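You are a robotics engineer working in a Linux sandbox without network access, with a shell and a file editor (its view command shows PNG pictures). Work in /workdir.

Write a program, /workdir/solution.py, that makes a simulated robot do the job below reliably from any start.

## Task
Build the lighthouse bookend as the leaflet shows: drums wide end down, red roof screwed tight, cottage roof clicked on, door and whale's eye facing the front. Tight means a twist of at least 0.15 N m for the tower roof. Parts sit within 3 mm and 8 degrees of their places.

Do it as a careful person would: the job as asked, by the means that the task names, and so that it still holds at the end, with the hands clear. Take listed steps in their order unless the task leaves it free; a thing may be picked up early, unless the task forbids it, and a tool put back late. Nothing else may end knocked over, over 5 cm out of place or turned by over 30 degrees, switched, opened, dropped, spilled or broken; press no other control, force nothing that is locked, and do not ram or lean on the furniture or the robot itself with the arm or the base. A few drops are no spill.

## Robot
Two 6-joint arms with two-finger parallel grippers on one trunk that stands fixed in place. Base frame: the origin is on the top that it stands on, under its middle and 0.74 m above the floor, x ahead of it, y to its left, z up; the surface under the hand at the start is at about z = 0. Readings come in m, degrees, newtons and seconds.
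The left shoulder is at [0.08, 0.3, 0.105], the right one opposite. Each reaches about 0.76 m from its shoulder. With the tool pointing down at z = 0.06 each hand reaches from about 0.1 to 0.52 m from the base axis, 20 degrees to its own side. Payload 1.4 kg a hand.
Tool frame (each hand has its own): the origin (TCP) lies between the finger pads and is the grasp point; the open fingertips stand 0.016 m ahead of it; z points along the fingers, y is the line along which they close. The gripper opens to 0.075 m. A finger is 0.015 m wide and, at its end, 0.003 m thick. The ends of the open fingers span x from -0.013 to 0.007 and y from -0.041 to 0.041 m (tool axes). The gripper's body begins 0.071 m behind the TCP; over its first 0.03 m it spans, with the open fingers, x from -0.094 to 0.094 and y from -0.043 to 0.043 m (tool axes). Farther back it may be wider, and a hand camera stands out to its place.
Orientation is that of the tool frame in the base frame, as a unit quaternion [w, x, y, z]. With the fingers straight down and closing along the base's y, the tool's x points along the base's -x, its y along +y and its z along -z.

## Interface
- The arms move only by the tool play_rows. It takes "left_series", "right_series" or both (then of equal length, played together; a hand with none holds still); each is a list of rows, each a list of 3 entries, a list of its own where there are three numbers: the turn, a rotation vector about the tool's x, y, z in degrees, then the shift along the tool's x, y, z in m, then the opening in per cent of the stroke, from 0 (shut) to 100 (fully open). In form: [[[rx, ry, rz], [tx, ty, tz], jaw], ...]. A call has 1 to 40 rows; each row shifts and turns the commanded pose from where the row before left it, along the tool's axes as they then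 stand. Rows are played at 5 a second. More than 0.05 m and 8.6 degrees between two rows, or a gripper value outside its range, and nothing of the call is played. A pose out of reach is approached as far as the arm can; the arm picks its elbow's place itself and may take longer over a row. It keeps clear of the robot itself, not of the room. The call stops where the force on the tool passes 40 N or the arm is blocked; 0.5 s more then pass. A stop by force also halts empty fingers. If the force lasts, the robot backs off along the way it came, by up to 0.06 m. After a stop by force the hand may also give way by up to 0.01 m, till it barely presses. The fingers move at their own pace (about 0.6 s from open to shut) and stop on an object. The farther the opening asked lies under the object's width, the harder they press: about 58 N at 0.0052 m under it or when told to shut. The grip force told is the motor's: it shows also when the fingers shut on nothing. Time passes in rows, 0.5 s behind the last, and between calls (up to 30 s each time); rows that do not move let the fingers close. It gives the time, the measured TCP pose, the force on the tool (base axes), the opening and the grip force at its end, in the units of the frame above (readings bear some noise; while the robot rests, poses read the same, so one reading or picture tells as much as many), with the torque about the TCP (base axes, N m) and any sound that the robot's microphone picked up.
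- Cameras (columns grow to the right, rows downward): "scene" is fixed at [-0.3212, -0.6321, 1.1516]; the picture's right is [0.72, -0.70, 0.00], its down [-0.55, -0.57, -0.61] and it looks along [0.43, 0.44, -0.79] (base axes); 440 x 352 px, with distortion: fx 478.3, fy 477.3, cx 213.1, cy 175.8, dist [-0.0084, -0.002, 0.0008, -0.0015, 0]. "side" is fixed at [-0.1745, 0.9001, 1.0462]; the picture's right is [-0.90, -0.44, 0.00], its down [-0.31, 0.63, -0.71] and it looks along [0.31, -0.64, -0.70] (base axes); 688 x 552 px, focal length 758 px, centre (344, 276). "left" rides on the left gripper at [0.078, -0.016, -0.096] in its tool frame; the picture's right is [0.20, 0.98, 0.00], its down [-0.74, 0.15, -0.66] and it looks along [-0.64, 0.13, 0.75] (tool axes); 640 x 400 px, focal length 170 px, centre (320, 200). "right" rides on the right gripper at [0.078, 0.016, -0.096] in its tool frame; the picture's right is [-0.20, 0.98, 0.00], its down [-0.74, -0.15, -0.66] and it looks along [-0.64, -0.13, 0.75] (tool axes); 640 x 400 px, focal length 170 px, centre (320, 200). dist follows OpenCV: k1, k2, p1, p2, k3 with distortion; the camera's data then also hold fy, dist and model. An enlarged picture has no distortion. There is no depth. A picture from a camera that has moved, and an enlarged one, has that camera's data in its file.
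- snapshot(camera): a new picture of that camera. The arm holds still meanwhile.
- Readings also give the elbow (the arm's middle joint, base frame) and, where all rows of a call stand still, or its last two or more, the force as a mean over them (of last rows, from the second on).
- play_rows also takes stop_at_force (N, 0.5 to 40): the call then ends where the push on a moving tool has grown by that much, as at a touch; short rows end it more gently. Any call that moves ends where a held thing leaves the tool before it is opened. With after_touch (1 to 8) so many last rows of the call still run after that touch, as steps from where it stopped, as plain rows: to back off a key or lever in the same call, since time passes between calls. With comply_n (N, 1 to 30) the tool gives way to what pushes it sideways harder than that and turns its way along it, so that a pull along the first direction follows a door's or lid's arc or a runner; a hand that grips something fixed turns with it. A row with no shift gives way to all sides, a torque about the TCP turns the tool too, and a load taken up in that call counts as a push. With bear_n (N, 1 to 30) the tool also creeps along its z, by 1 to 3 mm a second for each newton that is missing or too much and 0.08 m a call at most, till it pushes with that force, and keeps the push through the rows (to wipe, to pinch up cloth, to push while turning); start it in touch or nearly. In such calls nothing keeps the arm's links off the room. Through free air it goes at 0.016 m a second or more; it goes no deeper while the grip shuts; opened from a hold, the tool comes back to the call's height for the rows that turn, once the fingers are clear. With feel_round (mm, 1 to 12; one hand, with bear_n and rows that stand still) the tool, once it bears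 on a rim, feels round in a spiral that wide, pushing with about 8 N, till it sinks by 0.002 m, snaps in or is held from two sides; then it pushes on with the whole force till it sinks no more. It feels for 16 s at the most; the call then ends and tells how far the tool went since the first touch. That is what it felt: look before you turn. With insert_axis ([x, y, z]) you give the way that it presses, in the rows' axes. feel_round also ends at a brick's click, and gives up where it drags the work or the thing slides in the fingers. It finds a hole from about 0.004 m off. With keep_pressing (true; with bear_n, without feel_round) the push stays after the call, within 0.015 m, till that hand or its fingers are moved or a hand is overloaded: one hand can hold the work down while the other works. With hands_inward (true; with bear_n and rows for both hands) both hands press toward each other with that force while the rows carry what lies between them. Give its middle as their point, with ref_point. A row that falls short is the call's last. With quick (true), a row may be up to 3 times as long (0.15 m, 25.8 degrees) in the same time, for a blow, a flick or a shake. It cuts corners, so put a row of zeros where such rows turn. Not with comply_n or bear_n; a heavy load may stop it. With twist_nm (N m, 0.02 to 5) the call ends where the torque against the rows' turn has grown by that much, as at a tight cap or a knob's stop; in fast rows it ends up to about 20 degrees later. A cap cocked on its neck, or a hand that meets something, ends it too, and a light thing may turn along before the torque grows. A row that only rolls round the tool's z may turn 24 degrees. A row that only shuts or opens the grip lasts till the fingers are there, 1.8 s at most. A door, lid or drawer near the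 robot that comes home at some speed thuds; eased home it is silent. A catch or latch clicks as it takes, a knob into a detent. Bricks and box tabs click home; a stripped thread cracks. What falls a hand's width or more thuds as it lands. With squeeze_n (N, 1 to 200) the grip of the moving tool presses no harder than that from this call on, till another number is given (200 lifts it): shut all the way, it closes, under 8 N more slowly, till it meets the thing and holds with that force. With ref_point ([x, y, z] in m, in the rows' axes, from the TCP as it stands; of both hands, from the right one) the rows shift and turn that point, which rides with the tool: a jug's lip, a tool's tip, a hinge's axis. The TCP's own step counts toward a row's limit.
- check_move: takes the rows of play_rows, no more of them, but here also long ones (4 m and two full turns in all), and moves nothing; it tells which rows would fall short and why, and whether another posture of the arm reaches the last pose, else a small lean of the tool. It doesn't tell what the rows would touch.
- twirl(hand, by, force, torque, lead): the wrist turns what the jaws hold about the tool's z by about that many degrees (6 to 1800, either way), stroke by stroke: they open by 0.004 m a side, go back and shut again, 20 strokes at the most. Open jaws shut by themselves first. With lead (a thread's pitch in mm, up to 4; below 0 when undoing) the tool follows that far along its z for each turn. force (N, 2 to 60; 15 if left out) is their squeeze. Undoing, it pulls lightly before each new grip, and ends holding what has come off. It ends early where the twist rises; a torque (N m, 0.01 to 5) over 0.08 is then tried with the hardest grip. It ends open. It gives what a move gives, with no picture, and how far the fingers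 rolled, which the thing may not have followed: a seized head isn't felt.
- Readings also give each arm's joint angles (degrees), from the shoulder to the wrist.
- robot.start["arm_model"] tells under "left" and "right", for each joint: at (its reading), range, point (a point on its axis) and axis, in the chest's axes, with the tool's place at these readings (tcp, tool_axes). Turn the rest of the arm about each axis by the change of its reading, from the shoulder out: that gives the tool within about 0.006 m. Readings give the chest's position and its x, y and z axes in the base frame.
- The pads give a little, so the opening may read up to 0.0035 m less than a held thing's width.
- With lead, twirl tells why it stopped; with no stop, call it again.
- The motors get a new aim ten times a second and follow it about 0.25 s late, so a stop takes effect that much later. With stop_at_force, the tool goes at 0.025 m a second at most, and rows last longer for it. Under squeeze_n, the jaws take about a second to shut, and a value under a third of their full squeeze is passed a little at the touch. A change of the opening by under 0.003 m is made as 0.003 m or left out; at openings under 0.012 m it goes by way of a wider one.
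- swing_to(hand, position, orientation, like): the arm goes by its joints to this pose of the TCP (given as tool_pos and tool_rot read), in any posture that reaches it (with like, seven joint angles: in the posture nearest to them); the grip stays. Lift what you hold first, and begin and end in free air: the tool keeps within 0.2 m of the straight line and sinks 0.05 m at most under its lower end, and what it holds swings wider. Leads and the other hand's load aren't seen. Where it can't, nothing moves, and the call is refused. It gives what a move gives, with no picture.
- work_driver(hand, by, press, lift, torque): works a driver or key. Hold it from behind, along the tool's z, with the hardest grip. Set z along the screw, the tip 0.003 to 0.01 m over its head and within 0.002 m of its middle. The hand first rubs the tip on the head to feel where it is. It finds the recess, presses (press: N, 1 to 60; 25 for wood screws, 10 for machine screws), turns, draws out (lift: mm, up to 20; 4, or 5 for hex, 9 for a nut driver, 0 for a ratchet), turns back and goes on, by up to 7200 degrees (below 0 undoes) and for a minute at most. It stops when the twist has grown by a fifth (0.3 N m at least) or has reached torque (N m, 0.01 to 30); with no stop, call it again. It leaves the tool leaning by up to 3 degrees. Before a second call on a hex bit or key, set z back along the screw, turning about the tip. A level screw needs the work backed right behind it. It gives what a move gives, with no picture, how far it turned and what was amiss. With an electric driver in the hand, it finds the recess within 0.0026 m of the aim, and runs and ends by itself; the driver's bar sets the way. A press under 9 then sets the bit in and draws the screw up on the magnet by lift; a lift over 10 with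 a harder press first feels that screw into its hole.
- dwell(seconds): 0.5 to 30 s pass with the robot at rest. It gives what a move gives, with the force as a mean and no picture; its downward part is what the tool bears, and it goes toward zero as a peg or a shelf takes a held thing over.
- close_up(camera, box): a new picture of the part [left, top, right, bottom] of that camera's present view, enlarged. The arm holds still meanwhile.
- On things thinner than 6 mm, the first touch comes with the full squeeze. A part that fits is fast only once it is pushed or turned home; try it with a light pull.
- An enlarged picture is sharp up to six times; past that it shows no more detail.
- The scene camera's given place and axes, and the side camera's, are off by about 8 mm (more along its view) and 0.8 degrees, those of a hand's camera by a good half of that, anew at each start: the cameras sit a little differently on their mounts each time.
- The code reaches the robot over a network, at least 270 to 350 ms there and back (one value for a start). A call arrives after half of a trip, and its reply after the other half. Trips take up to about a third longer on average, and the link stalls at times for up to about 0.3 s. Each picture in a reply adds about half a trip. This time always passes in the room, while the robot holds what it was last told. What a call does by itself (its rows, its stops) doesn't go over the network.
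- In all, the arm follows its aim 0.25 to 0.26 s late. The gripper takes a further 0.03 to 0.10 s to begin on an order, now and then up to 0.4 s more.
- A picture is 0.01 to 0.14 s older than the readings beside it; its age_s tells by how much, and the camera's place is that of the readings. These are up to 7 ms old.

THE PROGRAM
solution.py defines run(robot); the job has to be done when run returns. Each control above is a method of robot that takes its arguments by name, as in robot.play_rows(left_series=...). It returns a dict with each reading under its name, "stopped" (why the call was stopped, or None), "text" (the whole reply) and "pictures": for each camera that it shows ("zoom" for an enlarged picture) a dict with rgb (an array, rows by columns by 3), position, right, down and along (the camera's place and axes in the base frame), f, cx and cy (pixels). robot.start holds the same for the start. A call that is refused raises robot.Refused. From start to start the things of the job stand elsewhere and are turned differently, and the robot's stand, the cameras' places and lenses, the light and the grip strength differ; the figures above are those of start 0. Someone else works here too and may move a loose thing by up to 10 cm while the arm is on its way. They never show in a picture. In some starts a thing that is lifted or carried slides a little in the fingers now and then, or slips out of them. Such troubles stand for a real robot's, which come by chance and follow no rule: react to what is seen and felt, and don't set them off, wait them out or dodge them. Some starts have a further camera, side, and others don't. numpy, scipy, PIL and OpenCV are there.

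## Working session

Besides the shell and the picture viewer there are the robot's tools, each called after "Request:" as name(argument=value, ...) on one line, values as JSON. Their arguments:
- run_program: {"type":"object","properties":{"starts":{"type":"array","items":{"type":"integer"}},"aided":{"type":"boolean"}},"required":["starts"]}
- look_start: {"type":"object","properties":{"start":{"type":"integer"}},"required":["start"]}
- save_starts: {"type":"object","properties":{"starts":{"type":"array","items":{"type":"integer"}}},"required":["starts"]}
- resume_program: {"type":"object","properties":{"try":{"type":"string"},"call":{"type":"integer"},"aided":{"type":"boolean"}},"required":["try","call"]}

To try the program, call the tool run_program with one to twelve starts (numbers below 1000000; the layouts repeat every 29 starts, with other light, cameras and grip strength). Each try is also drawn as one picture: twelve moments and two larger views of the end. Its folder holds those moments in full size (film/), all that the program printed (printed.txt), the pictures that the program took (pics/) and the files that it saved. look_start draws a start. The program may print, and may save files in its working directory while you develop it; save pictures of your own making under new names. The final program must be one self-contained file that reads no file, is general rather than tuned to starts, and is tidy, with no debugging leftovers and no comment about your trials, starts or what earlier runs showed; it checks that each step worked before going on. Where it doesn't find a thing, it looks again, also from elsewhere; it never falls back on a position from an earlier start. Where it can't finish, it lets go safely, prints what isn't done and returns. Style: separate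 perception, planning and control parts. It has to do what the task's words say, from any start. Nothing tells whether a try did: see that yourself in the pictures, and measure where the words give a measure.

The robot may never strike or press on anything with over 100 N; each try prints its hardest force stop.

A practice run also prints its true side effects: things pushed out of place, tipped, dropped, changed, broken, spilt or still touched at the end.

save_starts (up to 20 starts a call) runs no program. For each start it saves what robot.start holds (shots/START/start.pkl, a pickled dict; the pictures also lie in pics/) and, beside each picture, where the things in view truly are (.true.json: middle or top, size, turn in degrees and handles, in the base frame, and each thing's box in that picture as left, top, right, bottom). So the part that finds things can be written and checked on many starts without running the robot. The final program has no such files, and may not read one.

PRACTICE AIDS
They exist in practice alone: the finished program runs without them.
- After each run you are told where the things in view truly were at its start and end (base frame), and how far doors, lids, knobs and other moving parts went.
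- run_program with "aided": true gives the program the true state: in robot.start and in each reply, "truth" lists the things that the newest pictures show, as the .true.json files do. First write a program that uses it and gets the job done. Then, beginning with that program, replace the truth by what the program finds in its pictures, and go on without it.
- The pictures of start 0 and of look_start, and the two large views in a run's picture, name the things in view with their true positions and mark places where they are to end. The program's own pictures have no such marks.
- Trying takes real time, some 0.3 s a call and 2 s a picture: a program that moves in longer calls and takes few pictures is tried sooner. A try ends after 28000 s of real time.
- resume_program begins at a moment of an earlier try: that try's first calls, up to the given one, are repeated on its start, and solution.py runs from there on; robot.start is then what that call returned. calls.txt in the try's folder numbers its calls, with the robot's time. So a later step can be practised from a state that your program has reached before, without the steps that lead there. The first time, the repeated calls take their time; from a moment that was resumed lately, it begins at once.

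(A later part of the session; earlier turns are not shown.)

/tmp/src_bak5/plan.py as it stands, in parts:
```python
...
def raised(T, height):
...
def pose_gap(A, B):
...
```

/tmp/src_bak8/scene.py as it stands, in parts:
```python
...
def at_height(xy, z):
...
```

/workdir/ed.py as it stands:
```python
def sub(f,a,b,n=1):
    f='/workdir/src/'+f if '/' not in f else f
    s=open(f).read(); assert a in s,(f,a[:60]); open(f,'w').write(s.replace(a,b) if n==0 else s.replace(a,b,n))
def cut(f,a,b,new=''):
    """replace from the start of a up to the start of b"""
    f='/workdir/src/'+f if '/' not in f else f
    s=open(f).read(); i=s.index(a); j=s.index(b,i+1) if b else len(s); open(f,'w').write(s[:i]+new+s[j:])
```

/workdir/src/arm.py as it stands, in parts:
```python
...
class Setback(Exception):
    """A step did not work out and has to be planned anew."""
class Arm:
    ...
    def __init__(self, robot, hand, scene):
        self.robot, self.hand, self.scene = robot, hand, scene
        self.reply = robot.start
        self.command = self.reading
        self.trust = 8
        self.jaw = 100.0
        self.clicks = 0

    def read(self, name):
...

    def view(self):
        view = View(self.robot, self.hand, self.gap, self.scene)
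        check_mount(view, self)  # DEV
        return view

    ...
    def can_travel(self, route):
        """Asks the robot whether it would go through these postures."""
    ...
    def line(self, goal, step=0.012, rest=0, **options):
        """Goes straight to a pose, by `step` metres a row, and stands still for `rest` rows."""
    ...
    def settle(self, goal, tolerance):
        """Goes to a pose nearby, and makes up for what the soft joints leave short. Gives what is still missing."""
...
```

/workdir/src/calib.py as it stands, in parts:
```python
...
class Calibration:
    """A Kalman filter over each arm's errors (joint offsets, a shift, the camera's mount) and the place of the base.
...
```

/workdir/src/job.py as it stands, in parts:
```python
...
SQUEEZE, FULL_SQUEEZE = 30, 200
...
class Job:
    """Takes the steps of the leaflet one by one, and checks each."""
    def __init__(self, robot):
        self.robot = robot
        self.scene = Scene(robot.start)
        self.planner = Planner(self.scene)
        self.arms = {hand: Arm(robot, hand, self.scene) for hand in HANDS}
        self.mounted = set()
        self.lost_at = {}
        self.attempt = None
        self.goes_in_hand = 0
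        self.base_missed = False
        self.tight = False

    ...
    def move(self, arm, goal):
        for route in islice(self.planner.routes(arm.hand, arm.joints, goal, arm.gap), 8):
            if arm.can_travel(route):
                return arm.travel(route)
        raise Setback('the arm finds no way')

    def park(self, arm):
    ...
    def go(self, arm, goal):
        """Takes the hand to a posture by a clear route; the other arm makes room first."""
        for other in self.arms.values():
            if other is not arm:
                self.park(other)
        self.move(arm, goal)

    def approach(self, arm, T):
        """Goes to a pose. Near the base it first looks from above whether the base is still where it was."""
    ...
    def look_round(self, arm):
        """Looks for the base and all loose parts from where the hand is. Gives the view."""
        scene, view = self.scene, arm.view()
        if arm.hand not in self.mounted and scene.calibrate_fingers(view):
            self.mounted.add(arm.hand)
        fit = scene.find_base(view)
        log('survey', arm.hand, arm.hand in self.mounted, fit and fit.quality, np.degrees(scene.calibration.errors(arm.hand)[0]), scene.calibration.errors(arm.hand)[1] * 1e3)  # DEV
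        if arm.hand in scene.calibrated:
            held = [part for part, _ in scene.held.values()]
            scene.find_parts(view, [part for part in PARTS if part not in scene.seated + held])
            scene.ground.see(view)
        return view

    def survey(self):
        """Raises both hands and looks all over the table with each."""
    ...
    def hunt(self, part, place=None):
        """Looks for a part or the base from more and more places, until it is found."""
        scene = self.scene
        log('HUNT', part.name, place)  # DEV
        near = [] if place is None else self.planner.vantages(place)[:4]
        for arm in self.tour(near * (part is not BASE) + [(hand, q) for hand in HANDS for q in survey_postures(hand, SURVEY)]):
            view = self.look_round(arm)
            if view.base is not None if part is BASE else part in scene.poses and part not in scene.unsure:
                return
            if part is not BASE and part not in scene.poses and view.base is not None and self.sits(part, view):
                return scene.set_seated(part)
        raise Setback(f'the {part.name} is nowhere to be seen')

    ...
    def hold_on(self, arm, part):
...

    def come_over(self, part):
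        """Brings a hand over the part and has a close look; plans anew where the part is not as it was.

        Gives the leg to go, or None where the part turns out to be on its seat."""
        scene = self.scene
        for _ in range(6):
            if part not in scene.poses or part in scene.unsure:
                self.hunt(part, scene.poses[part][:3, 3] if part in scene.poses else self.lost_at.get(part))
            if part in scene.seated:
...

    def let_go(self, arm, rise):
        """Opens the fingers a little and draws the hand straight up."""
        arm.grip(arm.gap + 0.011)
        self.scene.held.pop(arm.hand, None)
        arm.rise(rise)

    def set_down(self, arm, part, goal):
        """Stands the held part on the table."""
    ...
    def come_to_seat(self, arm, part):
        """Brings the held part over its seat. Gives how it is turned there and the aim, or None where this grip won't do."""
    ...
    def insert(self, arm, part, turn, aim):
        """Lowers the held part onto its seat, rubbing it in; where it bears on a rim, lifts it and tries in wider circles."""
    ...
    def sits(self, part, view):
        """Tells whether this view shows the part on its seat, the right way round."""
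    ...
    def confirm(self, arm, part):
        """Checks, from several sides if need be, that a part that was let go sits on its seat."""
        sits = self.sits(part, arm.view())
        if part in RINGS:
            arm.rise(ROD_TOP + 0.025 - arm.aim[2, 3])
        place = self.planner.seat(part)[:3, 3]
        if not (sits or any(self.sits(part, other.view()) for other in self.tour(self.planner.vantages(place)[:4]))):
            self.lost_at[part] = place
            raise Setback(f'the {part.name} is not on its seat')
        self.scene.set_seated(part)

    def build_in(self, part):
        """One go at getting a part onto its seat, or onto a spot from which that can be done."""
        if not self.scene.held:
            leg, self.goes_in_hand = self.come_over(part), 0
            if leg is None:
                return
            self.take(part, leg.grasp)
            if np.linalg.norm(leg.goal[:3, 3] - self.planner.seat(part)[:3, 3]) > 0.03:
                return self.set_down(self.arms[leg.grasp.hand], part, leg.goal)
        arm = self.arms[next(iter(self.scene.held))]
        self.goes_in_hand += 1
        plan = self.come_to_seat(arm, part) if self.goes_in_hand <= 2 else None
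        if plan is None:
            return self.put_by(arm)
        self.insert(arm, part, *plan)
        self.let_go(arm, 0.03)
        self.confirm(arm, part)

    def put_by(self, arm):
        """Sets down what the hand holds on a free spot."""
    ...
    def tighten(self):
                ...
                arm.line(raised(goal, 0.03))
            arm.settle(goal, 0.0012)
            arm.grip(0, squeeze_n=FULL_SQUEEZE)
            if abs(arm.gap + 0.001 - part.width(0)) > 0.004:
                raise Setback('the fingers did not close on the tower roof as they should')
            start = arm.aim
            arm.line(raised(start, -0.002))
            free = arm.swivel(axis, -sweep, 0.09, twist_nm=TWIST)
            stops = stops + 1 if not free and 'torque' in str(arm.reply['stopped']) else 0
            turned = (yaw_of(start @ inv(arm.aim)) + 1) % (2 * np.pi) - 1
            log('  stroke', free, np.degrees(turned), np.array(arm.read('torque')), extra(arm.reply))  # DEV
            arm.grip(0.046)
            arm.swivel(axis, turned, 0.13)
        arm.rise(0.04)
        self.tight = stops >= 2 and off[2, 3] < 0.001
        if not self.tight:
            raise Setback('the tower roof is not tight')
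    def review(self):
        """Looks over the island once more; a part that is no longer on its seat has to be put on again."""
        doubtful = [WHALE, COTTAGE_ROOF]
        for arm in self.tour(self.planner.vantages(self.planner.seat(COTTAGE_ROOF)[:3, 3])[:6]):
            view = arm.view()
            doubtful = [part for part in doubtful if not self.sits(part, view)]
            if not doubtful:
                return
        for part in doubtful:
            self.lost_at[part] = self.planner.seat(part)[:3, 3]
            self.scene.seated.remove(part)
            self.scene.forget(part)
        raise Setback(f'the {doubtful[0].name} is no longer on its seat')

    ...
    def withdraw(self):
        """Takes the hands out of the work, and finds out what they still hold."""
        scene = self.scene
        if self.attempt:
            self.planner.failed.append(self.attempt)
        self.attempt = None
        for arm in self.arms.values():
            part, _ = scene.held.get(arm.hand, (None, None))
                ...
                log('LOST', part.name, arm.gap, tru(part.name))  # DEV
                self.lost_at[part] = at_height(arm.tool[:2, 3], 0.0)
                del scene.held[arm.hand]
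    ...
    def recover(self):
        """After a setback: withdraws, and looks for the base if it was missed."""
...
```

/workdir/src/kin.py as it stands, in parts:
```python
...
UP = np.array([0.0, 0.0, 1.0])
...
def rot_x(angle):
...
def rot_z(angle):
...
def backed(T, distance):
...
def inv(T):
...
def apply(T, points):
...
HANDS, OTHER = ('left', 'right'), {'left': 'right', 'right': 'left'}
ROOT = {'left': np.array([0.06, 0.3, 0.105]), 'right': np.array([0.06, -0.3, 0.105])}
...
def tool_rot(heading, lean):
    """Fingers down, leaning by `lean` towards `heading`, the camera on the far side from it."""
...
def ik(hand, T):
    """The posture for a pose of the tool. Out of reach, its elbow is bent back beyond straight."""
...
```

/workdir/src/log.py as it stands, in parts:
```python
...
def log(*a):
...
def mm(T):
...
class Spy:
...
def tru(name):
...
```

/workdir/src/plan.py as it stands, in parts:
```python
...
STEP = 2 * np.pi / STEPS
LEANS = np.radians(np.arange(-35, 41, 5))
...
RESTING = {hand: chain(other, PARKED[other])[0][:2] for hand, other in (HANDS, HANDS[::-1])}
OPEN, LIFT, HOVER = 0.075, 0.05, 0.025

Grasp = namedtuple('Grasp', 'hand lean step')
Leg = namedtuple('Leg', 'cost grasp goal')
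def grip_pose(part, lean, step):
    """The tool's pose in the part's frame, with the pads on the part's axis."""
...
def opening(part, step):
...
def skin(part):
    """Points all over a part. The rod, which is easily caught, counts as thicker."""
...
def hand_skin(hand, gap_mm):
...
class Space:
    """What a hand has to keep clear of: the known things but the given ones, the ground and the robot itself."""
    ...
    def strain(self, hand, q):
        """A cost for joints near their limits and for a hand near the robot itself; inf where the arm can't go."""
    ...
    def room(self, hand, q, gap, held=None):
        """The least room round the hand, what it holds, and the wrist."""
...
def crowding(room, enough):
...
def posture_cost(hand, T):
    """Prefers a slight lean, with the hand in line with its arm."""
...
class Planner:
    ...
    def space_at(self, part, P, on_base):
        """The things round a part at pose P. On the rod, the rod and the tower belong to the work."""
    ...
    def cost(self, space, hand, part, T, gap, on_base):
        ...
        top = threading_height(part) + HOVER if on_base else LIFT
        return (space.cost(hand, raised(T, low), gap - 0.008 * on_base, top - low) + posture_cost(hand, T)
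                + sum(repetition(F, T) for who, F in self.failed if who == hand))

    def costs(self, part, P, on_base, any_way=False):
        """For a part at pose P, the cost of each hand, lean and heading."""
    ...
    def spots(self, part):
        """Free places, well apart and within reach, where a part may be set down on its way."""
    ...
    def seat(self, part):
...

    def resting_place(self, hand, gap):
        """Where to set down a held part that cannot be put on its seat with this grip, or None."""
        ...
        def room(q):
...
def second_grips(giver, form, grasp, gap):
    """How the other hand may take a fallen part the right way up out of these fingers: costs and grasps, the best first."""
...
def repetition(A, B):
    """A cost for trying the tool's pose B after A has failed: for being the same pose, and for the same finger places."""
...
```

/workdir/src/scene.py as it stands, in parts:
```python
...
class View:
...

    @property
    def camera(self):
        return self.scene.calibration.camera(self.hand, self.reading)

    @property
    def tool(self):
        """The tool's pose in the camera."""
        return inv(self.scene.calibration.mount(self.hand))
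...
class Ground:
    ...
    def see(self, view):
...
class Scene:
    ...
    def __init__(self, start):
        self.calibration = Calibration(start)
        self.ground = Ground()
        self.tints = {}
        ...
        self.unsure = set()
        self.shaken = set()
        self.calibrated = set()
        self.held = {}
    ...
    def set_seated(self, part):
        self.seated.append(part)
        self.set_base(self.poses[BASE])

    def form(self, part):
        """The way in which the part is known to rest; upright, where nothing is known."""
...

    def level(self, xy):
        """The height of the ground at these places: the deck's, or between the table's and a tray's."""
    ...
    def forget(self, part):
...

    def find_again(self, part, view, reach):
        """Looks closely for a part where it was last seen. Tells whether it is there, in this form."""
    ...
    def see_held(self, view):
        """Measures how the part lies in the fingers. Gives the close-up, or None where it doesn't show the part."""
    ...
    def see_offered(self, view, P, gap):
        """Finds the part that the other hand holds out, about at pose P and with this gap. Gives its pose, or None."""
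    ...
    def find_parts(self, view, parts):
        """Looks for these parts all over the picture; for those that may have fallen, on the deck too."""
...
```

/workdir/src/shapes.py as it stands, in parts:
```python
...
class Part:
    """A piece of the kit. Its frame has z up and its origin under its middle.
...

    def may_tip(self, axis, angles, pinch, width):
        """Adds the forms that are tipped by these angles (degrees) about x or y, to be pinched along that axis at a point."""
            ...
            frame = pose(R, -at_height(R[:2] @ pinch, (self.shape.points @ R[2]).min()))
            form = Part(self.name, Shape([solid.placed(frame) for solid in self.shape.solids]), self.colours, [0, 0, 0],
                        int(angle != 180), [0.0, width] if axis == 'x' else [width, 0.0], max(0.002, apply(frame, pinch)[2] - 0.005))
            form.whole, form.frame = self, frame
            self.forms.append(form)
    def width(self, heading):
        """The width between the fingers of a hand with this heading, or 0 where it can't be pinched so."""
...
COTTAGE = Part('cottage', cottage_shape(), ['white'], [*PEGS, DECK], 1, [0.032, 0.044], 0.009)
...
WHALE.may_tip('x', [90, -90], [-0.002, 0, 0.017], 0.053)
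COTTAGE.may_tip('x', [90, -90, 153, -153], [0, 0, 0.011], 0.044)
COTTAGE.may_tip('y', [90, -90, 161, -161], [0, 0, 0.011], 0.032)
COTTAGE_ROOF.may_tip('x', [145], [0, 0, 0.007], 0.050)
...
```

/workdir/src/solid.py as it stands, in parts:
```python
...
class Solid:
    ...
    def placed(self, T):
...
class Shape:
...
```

```bash
cd /workdir && python - <<'EOF'
from ed import *
sub('scene.py',"        self.shaken = set()\n","        self.lost_at = {}\n")
sub('scene.py',"self.shaken","self.lost_at",0)
sub('scene.py','''    def find_again(''','''    def lose(self, part, place):
        """Notes that a part is missing from about this place. Till it is in a hand again, it may have fallen."""
        self.forget(part)
        self.lost_at[part.whole] = place

    def find_again(''')
sub('scene.py','''        self.calibration = Calibration(start)
''','''        self.reply = start
        self.calibration = Calibration(start)
''')
sub('arm.py',"        self.reply = robot.start\n","")
sub('arm.py',"self.reply","self.scene.reply",0)
sub('job.py',"arm.reply","scene.reply",0)
sub('arm.py','''    def view(self):''','''    @property
    def points(self):
        """Points all over the hand and what it holds."""
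        part, grasp = self.scene.held.get(self.hand, (None, None))
        return apply(self.tool, np.vstack([hand_skin(self.hand, round(self.gap / MM)), *([apply(grasp, skin(part))] if part else [])]))

    def view(self):''')
# planner
sub('plan.py','''        return (space.cost(hand, raised(T, low), gap - 0.008 * on_base, top - low) + posture_cost(hand, T)
                + sum(repetition(F, T) for who, F in self.failed if who == hand))
''','''        return space.cost(hand, raised(T, low), gap - 0.008 * on_base, top - low) + posture_cost(hand, T) + self.repeats(hand, T)

    def repeats(self, hand, T):
        return sum(repetition(F, T) for who, F in self.failed if who == hand)
''')
sub('plan.py','''    def resting_place(''','''    def first_grip(self, form):
        """The best way to take a fallen part so that the other hand can then take it the right way up, or None."""
        take, best = self.costs(form, self.scene.poses[form], False), Leg(np.inf, None, None)
        for h, l, step in zip(*np.unravel_index(take.argsort(None), take.shape)):
            if take[h, l, step] + 0.1 < best.cost:
                grasp = Grasp(HANDS[h], LEANS[l], int(step))
                for cost, _ in second_grips(grasp.hand, form, inv(grip_pose(form, *grasp[1:])), form.width(step * STEP))[:1]:
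                    best = min(best, Leg(take[h, l, step] + cost, grasp, None), key=itemgetter(0))
        return best if best.cost < np.inf else None

    def meeting(self, giver, gap):
        """The best way to hand over a fallen part: its cost, the giver's pose and the other hand's grasp."""
        (form, grasp), space, side = self.scene.held[giver], Space(self.scene), np.sign(ROOT[giver][1])
        places = [spot + height * UP for spot in self.spots(form)[:2] for height in (0.15, 0.24)] + [np.array([0.33, 0, 0.3])]
        turns = [tool_rot(-side * heading, lean) @ rot_z(roll)
                 for heading, lean, roll in np.radians(list(product((50, 90), (0, 30, 60, 90), range(0, 360, 30))))]

        def cost_of(hand, T):
            postures = [ik(hand, backed(T, back)) for back in (0.0, STAND_OFF)]
            cost = max(space.strain(hand, q) for q in postures)
            return cost + 8 * crowding(min(space.room(hand, q, OPEN) for q in postures), 0.04) if cost < 1 else np.inf

        best = (np.inf, None, None)
        for (cost, second), place in product(second_grips(giver, form, grasp, gap)[:6], places):
            reach = grasp @ form.frame @ grip_pose(form.whole, *second[1:])
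            for T in (pose(R, place) for R in turns):
                total = cost + 2 * place[2] + 3 * crowding(side * (T @ reach - T)[1, 2], 1.2) + self.repeats(giver, T)
                for hand, goal in ((second.hand, T @ reach), (giver, T)):
                    total += cost_of(hand, goal) if total < best[0] else 0.0
                best = min(best, (total, T, second), key=itemgetter(0))
        return best

    def resting_place(''')
sub('plan.py','OPEN, LIFT, HOVER = 0.075, 0.05, 0.025','OPEN, LIFT, HOVER, STAND_OFF = 0.075, 0.05, 0.025, 0.07')
# job
sub('job.py',"        self.lost_at = {}\n","")
sub('job.py',"goal, arm.gap), 8)","goal, arm.gap, self.arms[OTHER[arm.hand]].points), 8)")
sub('job.py','''        for other in self.arms.values():
            if other is not arm:
                self.park(other)
''','''        self.park(self.arms[OTHER[arm.hand]])
''')
sub('job.py',"held = [part for part, _ in","held = [part.whole for part, _ in")
sub('job.py','''            if view.base is not None if part is BASE else part in scene.poses and part not in scene.unsure:
                return
            if part is not BASE and part not in scene.poses and view.base is not None and self.sits(part, view):
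                return scene.set_seated(part)
''','''            if part is BASE:
                if view.base is not None:
                    return
            elif part in scene.lost_at and view.base is not None and self.sits(part, view):
                return scene.set_seated(part)
            elif scene.knows(part):
                return
''')
sub('scene.py','''    def level(self''','''    def knows(self, part):
        return self.form(part) in self.poses and self.form(part) not in self.unsure

    def level(self''')
sub('scene.py','''        self.seated.append(part)
''','''        self.forget(self.form(part))
        self.seated.append(part)
''')
cut('job.py','    def come_over(','    def let_go(','''    def check_held(self, arm):
        """Checks by the fingers and by eye that the part is still held, and measures how."""
        part, _ = self.scene.held[arm.hand]
        self.hold_on(arm, part)
        if self.scene.see_held(arm.view()) is None:
            raise Setback(f'the {part.name} is not seen in the fingers')

    def come_over(self, whole):
        """Brings a hand over the part and has a close look; plans anew where the part is not as it was.

        Gives the leg to go, or None where the part turns out to be on its seat."""
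        scene = self.scene
        for _ in range(6):
            if not scene.knows(whole):
                self.hunt(whole, scene.poses[whole][:3, 3] if whole in scene.poses else scene.lost_at.get(whole))
            if whole in scene.seated:
                return None
            part = scene.form(whole)
            before, leg = scene.poses[part], (self.planner.next_leg if part is whole else self.planner.first_grip)(part)
            if leg is None:
                scene.lose(part, before[:3, 3])
                raise Setback(f'the {part.name} cannot be reached')
            arm, grip = self.arms[leg.grasp.hand], grip_pose(part, *leg.grasp[1:])
            log('PICK', part.name, whole.forms.index(part), leg.grasp.hand, round(np.degrees(leg.grasp.lean)), leg.grasp.step, leg.cost)  # DEV
            self.attempt = (arm.hand, before @ grip)
            arm.jaw = 100 * opening(part, leg.grasp.step) / OPEN
            if not self.approach(arm, raised(before @ grip, LIFT)):
                continue
            view = arm.view()
            if not scene.find_again(part, view, 0.035):
                self.planner.failed.append(self.attempt)
                scene.lose(part, before[:3, 3])
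                scene.find_parts(view, [whole])
                continue
            scene.ground.see(view)
            T, gap = scene.poses[part] @ grip, opening(part, leg.grasp.step)
            cost = self.planner.cost(self.planner.space_at(part, scene.poses[part], False), arm.hand, part, T, gap, False)
            if part not in scene.unsure and pose_gap(before, scene.poses[part]) < 0.04 and cost < leg.cost + 0.7:
                if arm.can_travel([ik(arm.hand, raised(T, height)) for height in (LIFT, LIFT / 2, 0.0)]):
                    return leg
                self.planner.failed.append((arm.hand, T))
        raise Setback(f'no hand gets over the {whole.name}')

    def close_on(self, arm, part, grasp, P):
        """Takes the open fingers the last bit of the way to the part at pose P, and grips it."""
        goal = P @ grip_pose(part, *grasp[1:])
        short = arm.settle(goal, 0.0013)
        log('  at part', short * 1e3, mm(inv(goal) @ arm.tool), np.array(arm.read('ft_force')))  # DEV
        if short > 0.006:
            raise Setback(f'the fingers do not get beside the {part.name}')
        arm.grip(0, squeeze_n=SQUEEZE)
        log('  gripped', arm.gap * 1e3, arm.read('gripper_force'), mm(inv(goal) @ arm.tool))  # DEV
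        if abs(arm.gap + 0.001 - part.width(grasp.step * STEP)) > (0.004 if part is part.whole else 0.008):
            raise Setback(f'the fingers did not close on the {part.name} as they should')
        self.scene.held[arm.hand] = (part, inv(arm.tool) @ P)

    def take(self, part, grasp):
        """Grips the part under the hand and lifts it."""
        scene, arm, grip = self.scene, self.arms[grasp.hand], grip_pose(part, *grasp[1:])
        clear = part.height - part.tips + 0.006
        for _ in range(3):
            before = scene.poses[part]
            arm.line(raised(before @ grip, clear), rest=1)
            if not scene.find_again(part, arm.view(), 0.008):
                raise Setback(f'the {part.name} is no longer under the hand')
            if pose_gap(raised(scene.poses[part] @ grip, clear), arm.tool) < 0.006:
                break
        P = scene.poses[part]
        arm.line(raised(P @ grip, clear - 0.002))
        self.close_on(arm, part, grasp, P)
        scene.forget(part)
        scene.lost_at.pop(part.whole, None)
        arm.line(raised(P @ grip, LIFT), 0.008)
        self.check_held(arm)

    def hand_over(self, giver):
        """Passes a part that was picked up as it had fallen to the other hand, which stands it up."""
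        scene, taker, (form, _) = self.scene, self.arms[OTHER[giver.hand]], self.scene.held[giver.hand]
        part, (cost, T, grasp) = form.whole, self.planner.meeting(giver.hand, giver.gap)
        log('MEET', cost, grasp, T is not None and mm(T))  # DEV
        if cost == np.inf:
            raise Setback(f'the other hand cannot get at the {part.name}')
        self.attempt, grip = (giver.hand, T), grip_pose(part, *grasp[1:])
        self.go(giver, ik(giver.hand, T))
        self.check_held(giver)
        P = giver.tool @ scene.held[giver.hand][1] @ form.frame
        taker.jaw = 100 * opening(part, grasp.step) / OPEN
        self.move(taker, ik(taker.hand, backed(P @ grip, STAND_OFF)))
        try:
            for back in (STAND_OFF, 0.045, 0.03):
                taker.line(backed(P @ grip, back), 0.006, rest=1)
                self.hold_on(giver, form)
                P = scene.see_offered(taker.view(), P, giver.gap)
                if P is None:
                    raise Setback(f'the other hand does not see the {part.name}')
            self.close_on(taker, part, grasp, P)
            del scene.held[giver.hand]
        finally:
            empty = giver if taker.hand in scene.held else taker
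            if empty.jaw == 0:
                empty.grip(empty.gap + 0.011)
            empty.line(backed(empty.aim, 0.05), 0.008)
        scene.unsure.add(part)
        self.check_held(taker)
        self.put_by(taker)

''')
sub('job.py','''            self.lost_at[part] = place
''','''            self.scene.lose(part, place)
''')
cut('job.py','''            self.take(part, leg.grasp)''','''        if plan is None:''','''            self.take(scene.form(part), leg.grasp)
            if leg.goal is not None and np.linalg.norm(leg.goal[:3, 3] - self.planner.seat(part)[:3, 3]) > 0.03:
                return self.set_down(self.arms[leg.grasp.hand], part, leg.goal)
        (hand, (form, _)), = scene.held.items()
        arm = self.arms[hand]
        self.goes_in_hand += 1
        if form is not part and self.goes_in_hand <= 2:
            return self.hand_over(arm)
        plan = self.come_to_seat(arm, part) if self.goes_in_hand <= 2 and part not in scene.unsure else None
''')
sub('job.py','''that can be done."""
        if not self.scene.held:''','''that can be done."""
        scene = self.scene
        if not scene.held:''')
sub('job.py','''            self.lost_at[part] = self.planner.seat(part)[:3, 3]
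            self.scene.seated.remove(part)
            self.scene.forget(part)
''','''            self.scene.seated.remove(part)
            self.scene.lose(part, self.planner.seat(part)[:3, 3])
''')
sub('job.py',"self.lost_at[part] = at_height(arm.tool[:2, 3], 0.0)","scene.lose(part, at_height(arm.tool[:2, 3], 0.0))")
EOF
grep -n "lost_at" src/job.py
cat > h_drop.py <<'EOF'
# practice harness: tips parts over on purpose, then lets the job stand them up
import sys; sys.path.insert(0,'/workdir/src')
from job import *
import log as LG
def drop(job,part,tilt,height,side=0):
    sc=job.scene; leg=job.come_over(part); job.take(part,leg.grasp); arm=job.arms[leg.grasp.hand]
    goal=job.planner.resting_place(arm.hand,arm.gap+0.011); G=sc.held[arm.hand][1]; T=goal@inv(G)
    head=np.arctan2(*(T[:2,3]-ROOT[arm.hand][:2])[::-1])
    T=pose(tool_rot(head,leg.grasp.lean+np.radians(tilt))@rot_x(np.radians(side)),at_height(T[:2,3],height))
    job.go(arm,ik(arm.hand,T)); arm.grip(OPEN); del sc.held[arm.hand]; arm.line(arm.aim,rest=5); sc.lose(part,at_height(T[:2,3],0.0)); job.attempt=None
    log('DROPPED',part.name,tru(part.name))
def stand(job,part):
    sc=job.scene
    for go in range(6):
        try:
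            if not sc.held:
                leg=job.come_over(part); job.goes_in_hand=0
                if sc.form(part) is part: log('STANDS',part.name,tru(part.name)); print(part.name,'stands',go); return
                job.take(sc.form(part),leg.grasp)
            (h,(f,_)),=sc.held.items(); job.goes_in_hand+=1
            job.hand_over(job.arms[h]) if f is not part and job.goes_in_hand<=2 else job.put_by(job.arms[h])
        except (Setback,job.robot.Refused) as why:
            log('SETBACK',why); print(why); job.recover()
def run(robot):
    robot=Spy(robot); job=Job(robot); job.survey()
    y=job.scene.poses[BASE][1,3]
    for part,*how in CASES[int(y>0.1)]:
        try: drop(job,part,*how)
        except Setback as why: print('drop failed',why); log('SETBACK drop',why); job.recover()
        stand(job,part)
EOF
(cat h_drop.py; echo "CASES=[[(WHALE,0,0.09,35),(RINGS[1],65,0.13),(COTTAGE_ROOF,70,0.14)],[(COTTAGE,60,0.13),(TOWER_ROOF,70,0.14),(RINGS[4],70,0.14)]]") > solution.py
```

```text
117:            elif part in scene.lost_at and view.base is not None and self.sits(part, view):
161:                self.hunt(whole, scene.poses[whole][:3, 3] if whole in scene.poses else scene.lost_at.get(whole))
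218:        scene.lost_at.pop(part.whole, None)
```

Request:
run_program(starts=[0,16], aided=true)

```text
start 0: the program ran to its end; ended at 373 s after 288 calls; force stops 0; side effects: none; picture: runs/042_start0/film.png
truly, at the start (base frame, m): bookend base middle [0.381, -0.058, 0.083], turned 99.0 degrees; rock disc middle [0.166, 0.26, 0.007], turned 73.0 degrees; large red drum middle [0.355, 0.315, 0.018], turned -90.0 degrees; large white drum middle [0.355, 0.23, 0.018], turned -90.0 degrees; small red drum middle [0.336, 0.129, 0.016], turned 65.0 degrees; small white drum middle [0.265, 0.315, 0.016], turned -90.0 degrees; gallery disc middle [0.371, 0.453, 0.006], turned 93.0 degrees; lantern drum middle [0.445, 0.187, 0.016], turned -90.0 degrees; toy cottage middle [0.258, -0.284, 0.023], turned -101.0 degrees; toy whale middle [0.234, -0.399, 0.027], turned -101.0 degrees; tower roof middle [0.445, 0.273, 0.022], turned -90.0 degrees; cottage roof middle [0.365, -0.306, 0.017], turned -101.0 degrees; tower tray middle [0.355, 0.23, 0.006], turned -90.0 degrees; island tray middle [0.324, -0.359, 0.01], turned -101.0 degrees; lighthouse bookend leaflet middle [0.625, -0.048, 0.133], turned -91.0 degrees
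truly, at the end (base frame, m): bookend base middle [0.381, -0.058, 0.083], turned 99.0 degrees; rock disc middle [0.166, 0.26, 0.007], turned 73.0 degrees; large red drum middle [0.253, 0.04, 0.012], turned -135.0 degrees; large white drum middle [0.355, 0.23, 0.018], turned -90.0 degrees; small red drum middle [0.336, 0.129, 0.016], turned 65.0 degrees; small white drum middle [0.265, 0.315, 0.016], turned -90.0 degrees; gallery disc middle [0.371, 0.453, 0.006], turned 93.0 degrees; lantern drum middle [0.445, 0.187, 0.016], turned -90.0 degrees; toy cottage middle [0.258, -0.284, 0.023], turned -101.0 degrees; toy whale middle [0.224, -0.037, 0.019], turned 59.0 degrees; tower roof middle [0.445, 0.273, 0.022], turned -90.0 degrees; cottage roof middle [0.276, 0.19, 0.017], turned 150.0 degrees; tower tray middle [0.355, 0.23, 0.006], turned -90.0 degrees; island tray middle [0.324, -0.359, 0.01], turned -101.0 degrees; lighthouse bookend leaflet middle [0.625, -0.048, 0.133], turned -91.0 degrees
whale stands 0
drop failed the arm finds no way
large red drum stands 1
cottage roof stands 1

start 16: the program ran to its end; ended at 645 s after 483 calls; force stops 0; side effects: none; picture: runs/042_start16/film.png
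truly, at the start (base frame, m): bookend base middle [0.352, 0.233, 0.083], turned 8.0 degrees; rock disc middle [0.224, 0.48, 0.013], turned -147.0 degrees; large red drum middle [0.323, 0.55, 0.018], turned 6.0 degrees; large white drum middle [0.328, 0.482, 0.018], turned -100.0 degrees; small red drum middle [0.314, 0.398, 0.016], turned -100.0 degrees; small white drum middle [0.253, 0.581, 0.016], turned -100.0 degrees; gallery disc middle [0.418, 0.704, 0.006], turned -137.0 degrees; lantern drum middle [0.397, 0.409, 0.016], turned 92.0 degrees; toy cottage middle [0.199, -0.013, 0.023], turned -79.0 degrees; toy whale middle [0.221, -0.128, 0.027], turned -79.0 degrees; tower roof middle [0.424, 0.51, 0.022], turned -100.0 degrees; cottage roof middle [0.307, 0.007, 0.017], turned -79.0 degrees; tower tray middle [0.328, 0.482, 0.006], turned -100.0 degrees; lighthouse bookend leaflet middle [0.626, 0.171, 0.133], turned -88.0 degrees; island tray middle [0.289, -0.057, 0.01], turned -79.0 degrees
truly, at the end (base frame, m): bookend base middle [0.352, 0.233, 0.083], turned 8.0 degrees; rock disc middle [0.224, 0.48, 0.013], turned -147.0 degrees; large red drum middle [0.323, 0.55, 0.018], turned 6.0 degrees; large white drum middle [0.328, 0.482, 0.018], turned -100.0 degrees; small red drum middle [0.314, 0.398, 0.016], turned -100.0 degrees; small white drum middle [0.314, -0.094, 0.016], turned -25.0 degrees; gallery disc middle [0.418, 0.704, 0.006], turned -137.0 degrees; lantern drum middle [0.397, 0.409, 0.016], turned 92.0 degrees; toy cottage middle [0.39, -0.279, 0.017], turned -1.0 degrees; toy whale middle [0.221, -0.128, 0.027], turned -79.0 degrees; tower roof middle [0.196, -0.015, 0.022], turned -47.0 degrees; cottage roof middle [0.307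, 0.01, 0.017], turned -81.0 degrees; island tray middle [0.289, -0.057, 0.01], turned -79.0 degrees; lighthouse bookend leaflet middle [0.626, 0.171, 0.133], turned -88.0 degrees
the cottage is no longer under the hand
cottage stands 2
tower roof stands 1
small white drum stands 1
```

```bash
cd /workdir; W=130 ./lg 042_start16 75 500 | grep -vE "survey|SEAT|near" | sed 's/true.*//' | head -75
```

```text
 93 101.2 found [0.65 0.73 0.72 0.72 0.64 0.5 0.53 0.57 0.5 0.5 0.63] 0
 93 101.2 PICK cottage 0 left 10 18 0.97
 100 113.1 look cottage 0 0.98 True [-0.4 -0.2 -0.3 deg | 6.5 -6.1 4.5 mm] 
 104 115.8 look cottage 0 0.93 True [-0.1 -0.0 -0.3 deg | 0.5 -0.4 -0.2 mm] 
 107 121.1 at part 1.24 [-0.1 0.3 -0.2 deg | 0.9 0.5 -0.7 mm] [0.6 0.1 1. ]
 108 122.9 gripped 43.50 27.00 [0.1 0.2 -0.1 deg | 0.5 0.2 1.5 mm]
 116 144.0 DROPPED cottage 
 116 144.0 HUNT cottage [0.13 0.62 0. ]
 129 147.6 forms cottage 0.19 [0.45 0.49 0.3 0.92 0.78 0.48 0.5 0.47 0.38]
 129 147.6 PICK cottage 3 left 10 18 0.01
 142 159.4 forms cottage 0.20 [0.4 0.53 0.33 0.8 0.8 0.42 0.39 0.36 0.3 ]
 142 159.4 look cottage 3 0.80 True [-1.2 0.6 -1.6 deg | -0.4 0.4 1.8 mm] 
 155 170.8 forms cottage 0.18 [0.24 0.51 0.34 0.84 0.92 0.3 0.3 0.3 0.23]
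 155 170.8 look cottage 4 0.92 True [1.3 0.1 -178.6 deg | 0.6 -0.9 -1.2 mm] 
 155 170.8 SETBACK the cottage is no longer under the hand
 156 181.2 PICK cottage 4 left 35 6 1.55
 169 184.0 forms cottage 0.18 [0.5 0.56 0.38 0.87 0.89 0.37 0.39 0.48 0.5 ]
 169 184.0 look cottage 4 0.90 True [0.8 0.9 0.2 deg | 0.8 1.6 1.5 mm] 
 182 194.4 forms cottage 0.16 [0.46 0.56 0.39 0.81 0.87 0.43 0.43 0.46 0.5 ]
 182 194.4 look cottage 4 0.87 True [1.1 1.1 -0.1 deg | 0.2 0.5 -0.3 mm] 
 185 207.9 at part 1.12 [0.0 -0.0 -0.2 deg | -0.3 1.1 -0.1 mm] [ 0.2 -0.3 0.4]
 186 209.9 gripped 43.50 26.40 [0.1 -0.1 -0.2 deg | -0.3 0.5 -0.3 mm]
 189 212.1 MEET 0.66 Grasp(hand='right', lean=np.float64(0.3490658503988659), step=12) [69.3 69.3 -69.3 deg | 330.0 0.0 300.0 mm]
 198 231.9 offered cottage 0.72 0.99 [-3.6 0.5 1.4 deg | -1.9 2.8 -0.5 mm]
 201 235.6 offered cottage 0.91 0.99 [1.0 0.1 -0.8 deg | -0.1 -0.3 0.0 mm]
 204 238.7 offered cottage 0.88 1.00 [0.2 -0.6 0.4 deg | 2.1 -0.1 0.9 mm]
 206 242.9 at part 0.68 [0.0 -0.2 0.2 deg | 0.4 0.0 -0.6 mm] [-1.2 -0.5 -0.1]
 207 245.0 gripped 31.60 26.30 [-0.1 -0.1 -0.2 deg | -0.3 -0.3 0.0 mm]
 225 272.4 set down [-0.0 0.3 -0.2 deg | -0.7 0.4 -0.5 mm]
 229 275.9 look cottage 0 0.98 False [0.0 0.4 -0.2 deg | -0.5 -0.6 -0.6 mm] 
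 229 275.9 HUNT cottage [ 0.39 -0.28 -0. ]
 241 285.4 PICK cottage 0 right 10 0 2.08
 245 293.8 look cottage 0 0.99 False [-0.2 -0.3 -0.4 deg | -0.3 -2.7 0.1 mm] 
 246 293.8 STANDS cottage 
 246 293.8 PICK tower roof 0 left 20 2 0.02
 256 307.9 look tower roof 0 0.97 True [0.6 0.4 0.0 deg | 6.5 6.5 0.8 mm] 
 260 310.6 look tower roof 0 0.98 True [0.6 0.3 -0.0 deg | -0.9 0.7 0.4 mm] 
 263 316.1 at part 1.14 [-0.1 -0.3 -0.0 deg | -0.8 -0.1 -0.8 mm] [-0.3 0.4 1. ]
 264 317.9 gripped 32.00 27.10 [-0.1 -0.2 -0.0 deg | -0.2 0.5 0.2 mm]
 270 330.8 HEARD thud
 271 332.8 DROPPED tower roof 
 271 332.8 HUNT tower roof [ 0.3 -0.1 0. ]
 280 348.3 forms tower roof 0.51 [0.4 0.5 0.53]
 283 348.3 forms tower roof 0.53 [0.38 0.5 0.45]
 286 348.3 forms tower roof 0.22 [0.37 0.4 0.76]
 287 348.3 PICK tower roof 2 left 35 0 3.20
 299 376.5 forms tower roof 0.18 [0.35 0.64 0.92]
 299 376.5 look tower roof 2 0.93 True [-0.3 -0.4 12.5 deg | 6.0 1.1 1.0 mm] 
 306 381.9 forms tower roof 0.16 [0.31 0.65 0.85]
 306 381.9 look tower roof 2 0.85 True [-0.4 -1.4 -12.4 deg | 2.2 -1.3 0.8 mm] 
 312 387.3 forms tower roof 0.16 [0.34 0.62 0.89]
 312 387.3 look tower roof 2 0.89 True [-0.0 -0.6 -0.2 deg | -1.9 0.4 -0.5 mm] 
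 315 395.1 at part 1.20 [-0.1 0.4 -0.0 deg | -0.6 -1.0 -0.3 mm] [0. 0.6 1.3]
 316 397.1 gripped 32.00 27.70 [-0.2 0.1 0.2 deg | 0.4 -0.9 1.3 mm]
 319 399.3 MEET 1.06 Grasp(hand='right', lean=np.float64(0.5235987755982988), step=6) [29.6 110.4 -110.4 deg | 195.0 -15.0 246.0 m
 328 412.3 offered tower roof 0.90 0.98 [-0.7 1.2 0.0 deg | 2.7 3.9 -5.3 mm]
 331 415.6 offered tower roof 0.87 0.98 [-0.1 -0.1 0.0 deg | -0.3 -0.1 0.4 mm]
 334 418.2 offered tower roof 0.88 0.98 [-0.1 0.2 0.0 deg | -0.2 -0.2 0.3 mm]
 336 422.5 at part 1.07 [0.0 -0.0 -0.2 deg | 0.6 0.3 -0.8 mm] [0. 0.1 0.6]
 337 424.3 gripped 30.60 26.40 [-0.1 0.0 -0.1 deg | -0.5 0.3 0.0 mm]
 358 455.6 set down [0.4 0.1 0.2 deg | -0.5 1.1 1.6 mm]
 362 459.0 look tower roof 0 0.96 True [0.7 0.1 -0.0 deg | 0.3 -0.0 -0.3 mm] 
 362 459.0 PICK tower roof 0 left 20 20 0.02
 372 477.9 look tower roof 0 0.93 True [-0.8 0.5 0.0 deg | -2.7 -8.0 0.7 mm] 
 373 477.9 STANDS tower roof 
 373 477.9 PICK small white drum 0 left 20 4 0.02
 377 489.6 look small white drum 0 0.22 True [0.4 0.8 0.0 deg | -4.9 -42.1 -2.7 mm] 
 380 489.6 forms small white drum 0.16 [0.79 0.37 0.6 ]
 380 489.6 PICK small white drum 0 left 20 3 0.03
 387 496.4 forms small white drum 0.18 [0.84 0.43 0.53]
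 387 496.4 look small white drum 0 0.84 True [-0.1 1.0 -0.0 deg | 1.5 -1.0 0.9 mm] 
 394 502.6 forms small white drum 0.16 [0.84 0.52 0.51]
 394 502.6 look small white drum 0 0.85 True [0.1 1.6 -0.0 deg | -0.3 0.5 -0.2 mm] 
 397 510.8 at part 1.23 [-0.2 0.0 -0.0 deg | -0.0 1.1 -0.6 mm] [-0.7 0.3 1.4]
 398 512.6 gripped 33.70 27.30 [-0.1 -0.0 -0.1 deg | 0.7 0.9 0.6 mm]
```

```bash
cd /workdir && python - <<'EOF'
from ed import *
sub('shapes.py','def may_tip(self, axis, angles, pinch, width):','def may_tip(self, axis, angles, pinch, width, solids=None):')
sub('shapes.py','''            form = Part(self.name, Shape([solid.placed(frame) for solid in self.shape.solids]), self.colours, [0, 0, 0],
                        int(angle != 180), [0.0, width] if axis == 'x' else [width, 0.0], max(0.002, apply(frame, pinch)[2] - 0.005))
''','''            shape = Shape([solid.placed(frame) for solid in solids or self.shape.solids])
            widths, tips = [0.0, width] if axis == 'x' else [width, 0.0], max(0.002, apply(frame, pinch)[2] - 0.005)
            form = Part(self.name, shape, self.colours, [0, 0, 0], int(angle != 180), widths, tips)
''')
sub('shapes.py',"[90, -90, 153, -153], [0, 0, 0.011], 0.044)","[90, 153], [0, 0, 0.011], 0.044, COTTAGE.shape.solids[:2])")
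sub('shapes.py',"[90, -90, 161, -161], [0, 0, 0.011], 0.032)","[90, 161], [0, 0, 0.011], 0.032, COTTAGE.shape.solids[:2])")
EOF
cat > h_slip.py <<'EOF'
# practice harness: the whole job, with the fingers opened at random in carries
import sys; sys.path.insert(0,'/workdir/src')
import job as J, numpy as np, log as LG
class Slippy:
    def __init__(s,r): s.r=r; s.start=r.start; s.Refused=r.Refused; s.rng=np.random.default_rng(int(r.start['pictures']['left']['rgb'].sum())+SEED); s.last=r.start; s.n=0; s.cool=0
    def __getattr__(s,n): return getattr(s.r,n)
    def play_rows(s,**k):
        key=[x for x in k if x.endswith('series')][0]; rows=k[key]; hand=key.split('_')[0]
        far=sum(np.linalg.norm(r[1]) for r in rows)
        if rows[0][2]==0 and len(k)==1 and far>0.16 and max(np.linalg.norm(r[1]) for r in rows)>0.015 and s.last[hand+'_gripper_width']>0.005:
            s.cool-=1
            if s.cool<0 and s.n<MOST and (s.rng.random()<P or (FIRST and s.n==0)):
                s.n+=1; s.cool=COOL; i=int(min(len(rows)-2,2+s.rng.exponential(4)))
                rows=rows[:i]+[[r[0],r[1],min(100.,s.last[hand+'_gripper_width']/0.00075+12)] for r in rows[i:i+3]]
                s.r.play_rows(**{key:rows}); r=s.r.play_rows(**{key:[[[0,0,0],[0,0,0],0.]]}); r['stopped']='HARNESS SLIP'; s.last=r; return r
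        s.last=s.r.play_rows(**k); return s.last
def run(robot): J.run(Slippy(robot))
EOF
(cat h_slip.py; echo "SEED,P,MOST,COOL,FIRST=0,0.35,5,5,True") > solution.py
```

```text
(no output)
```

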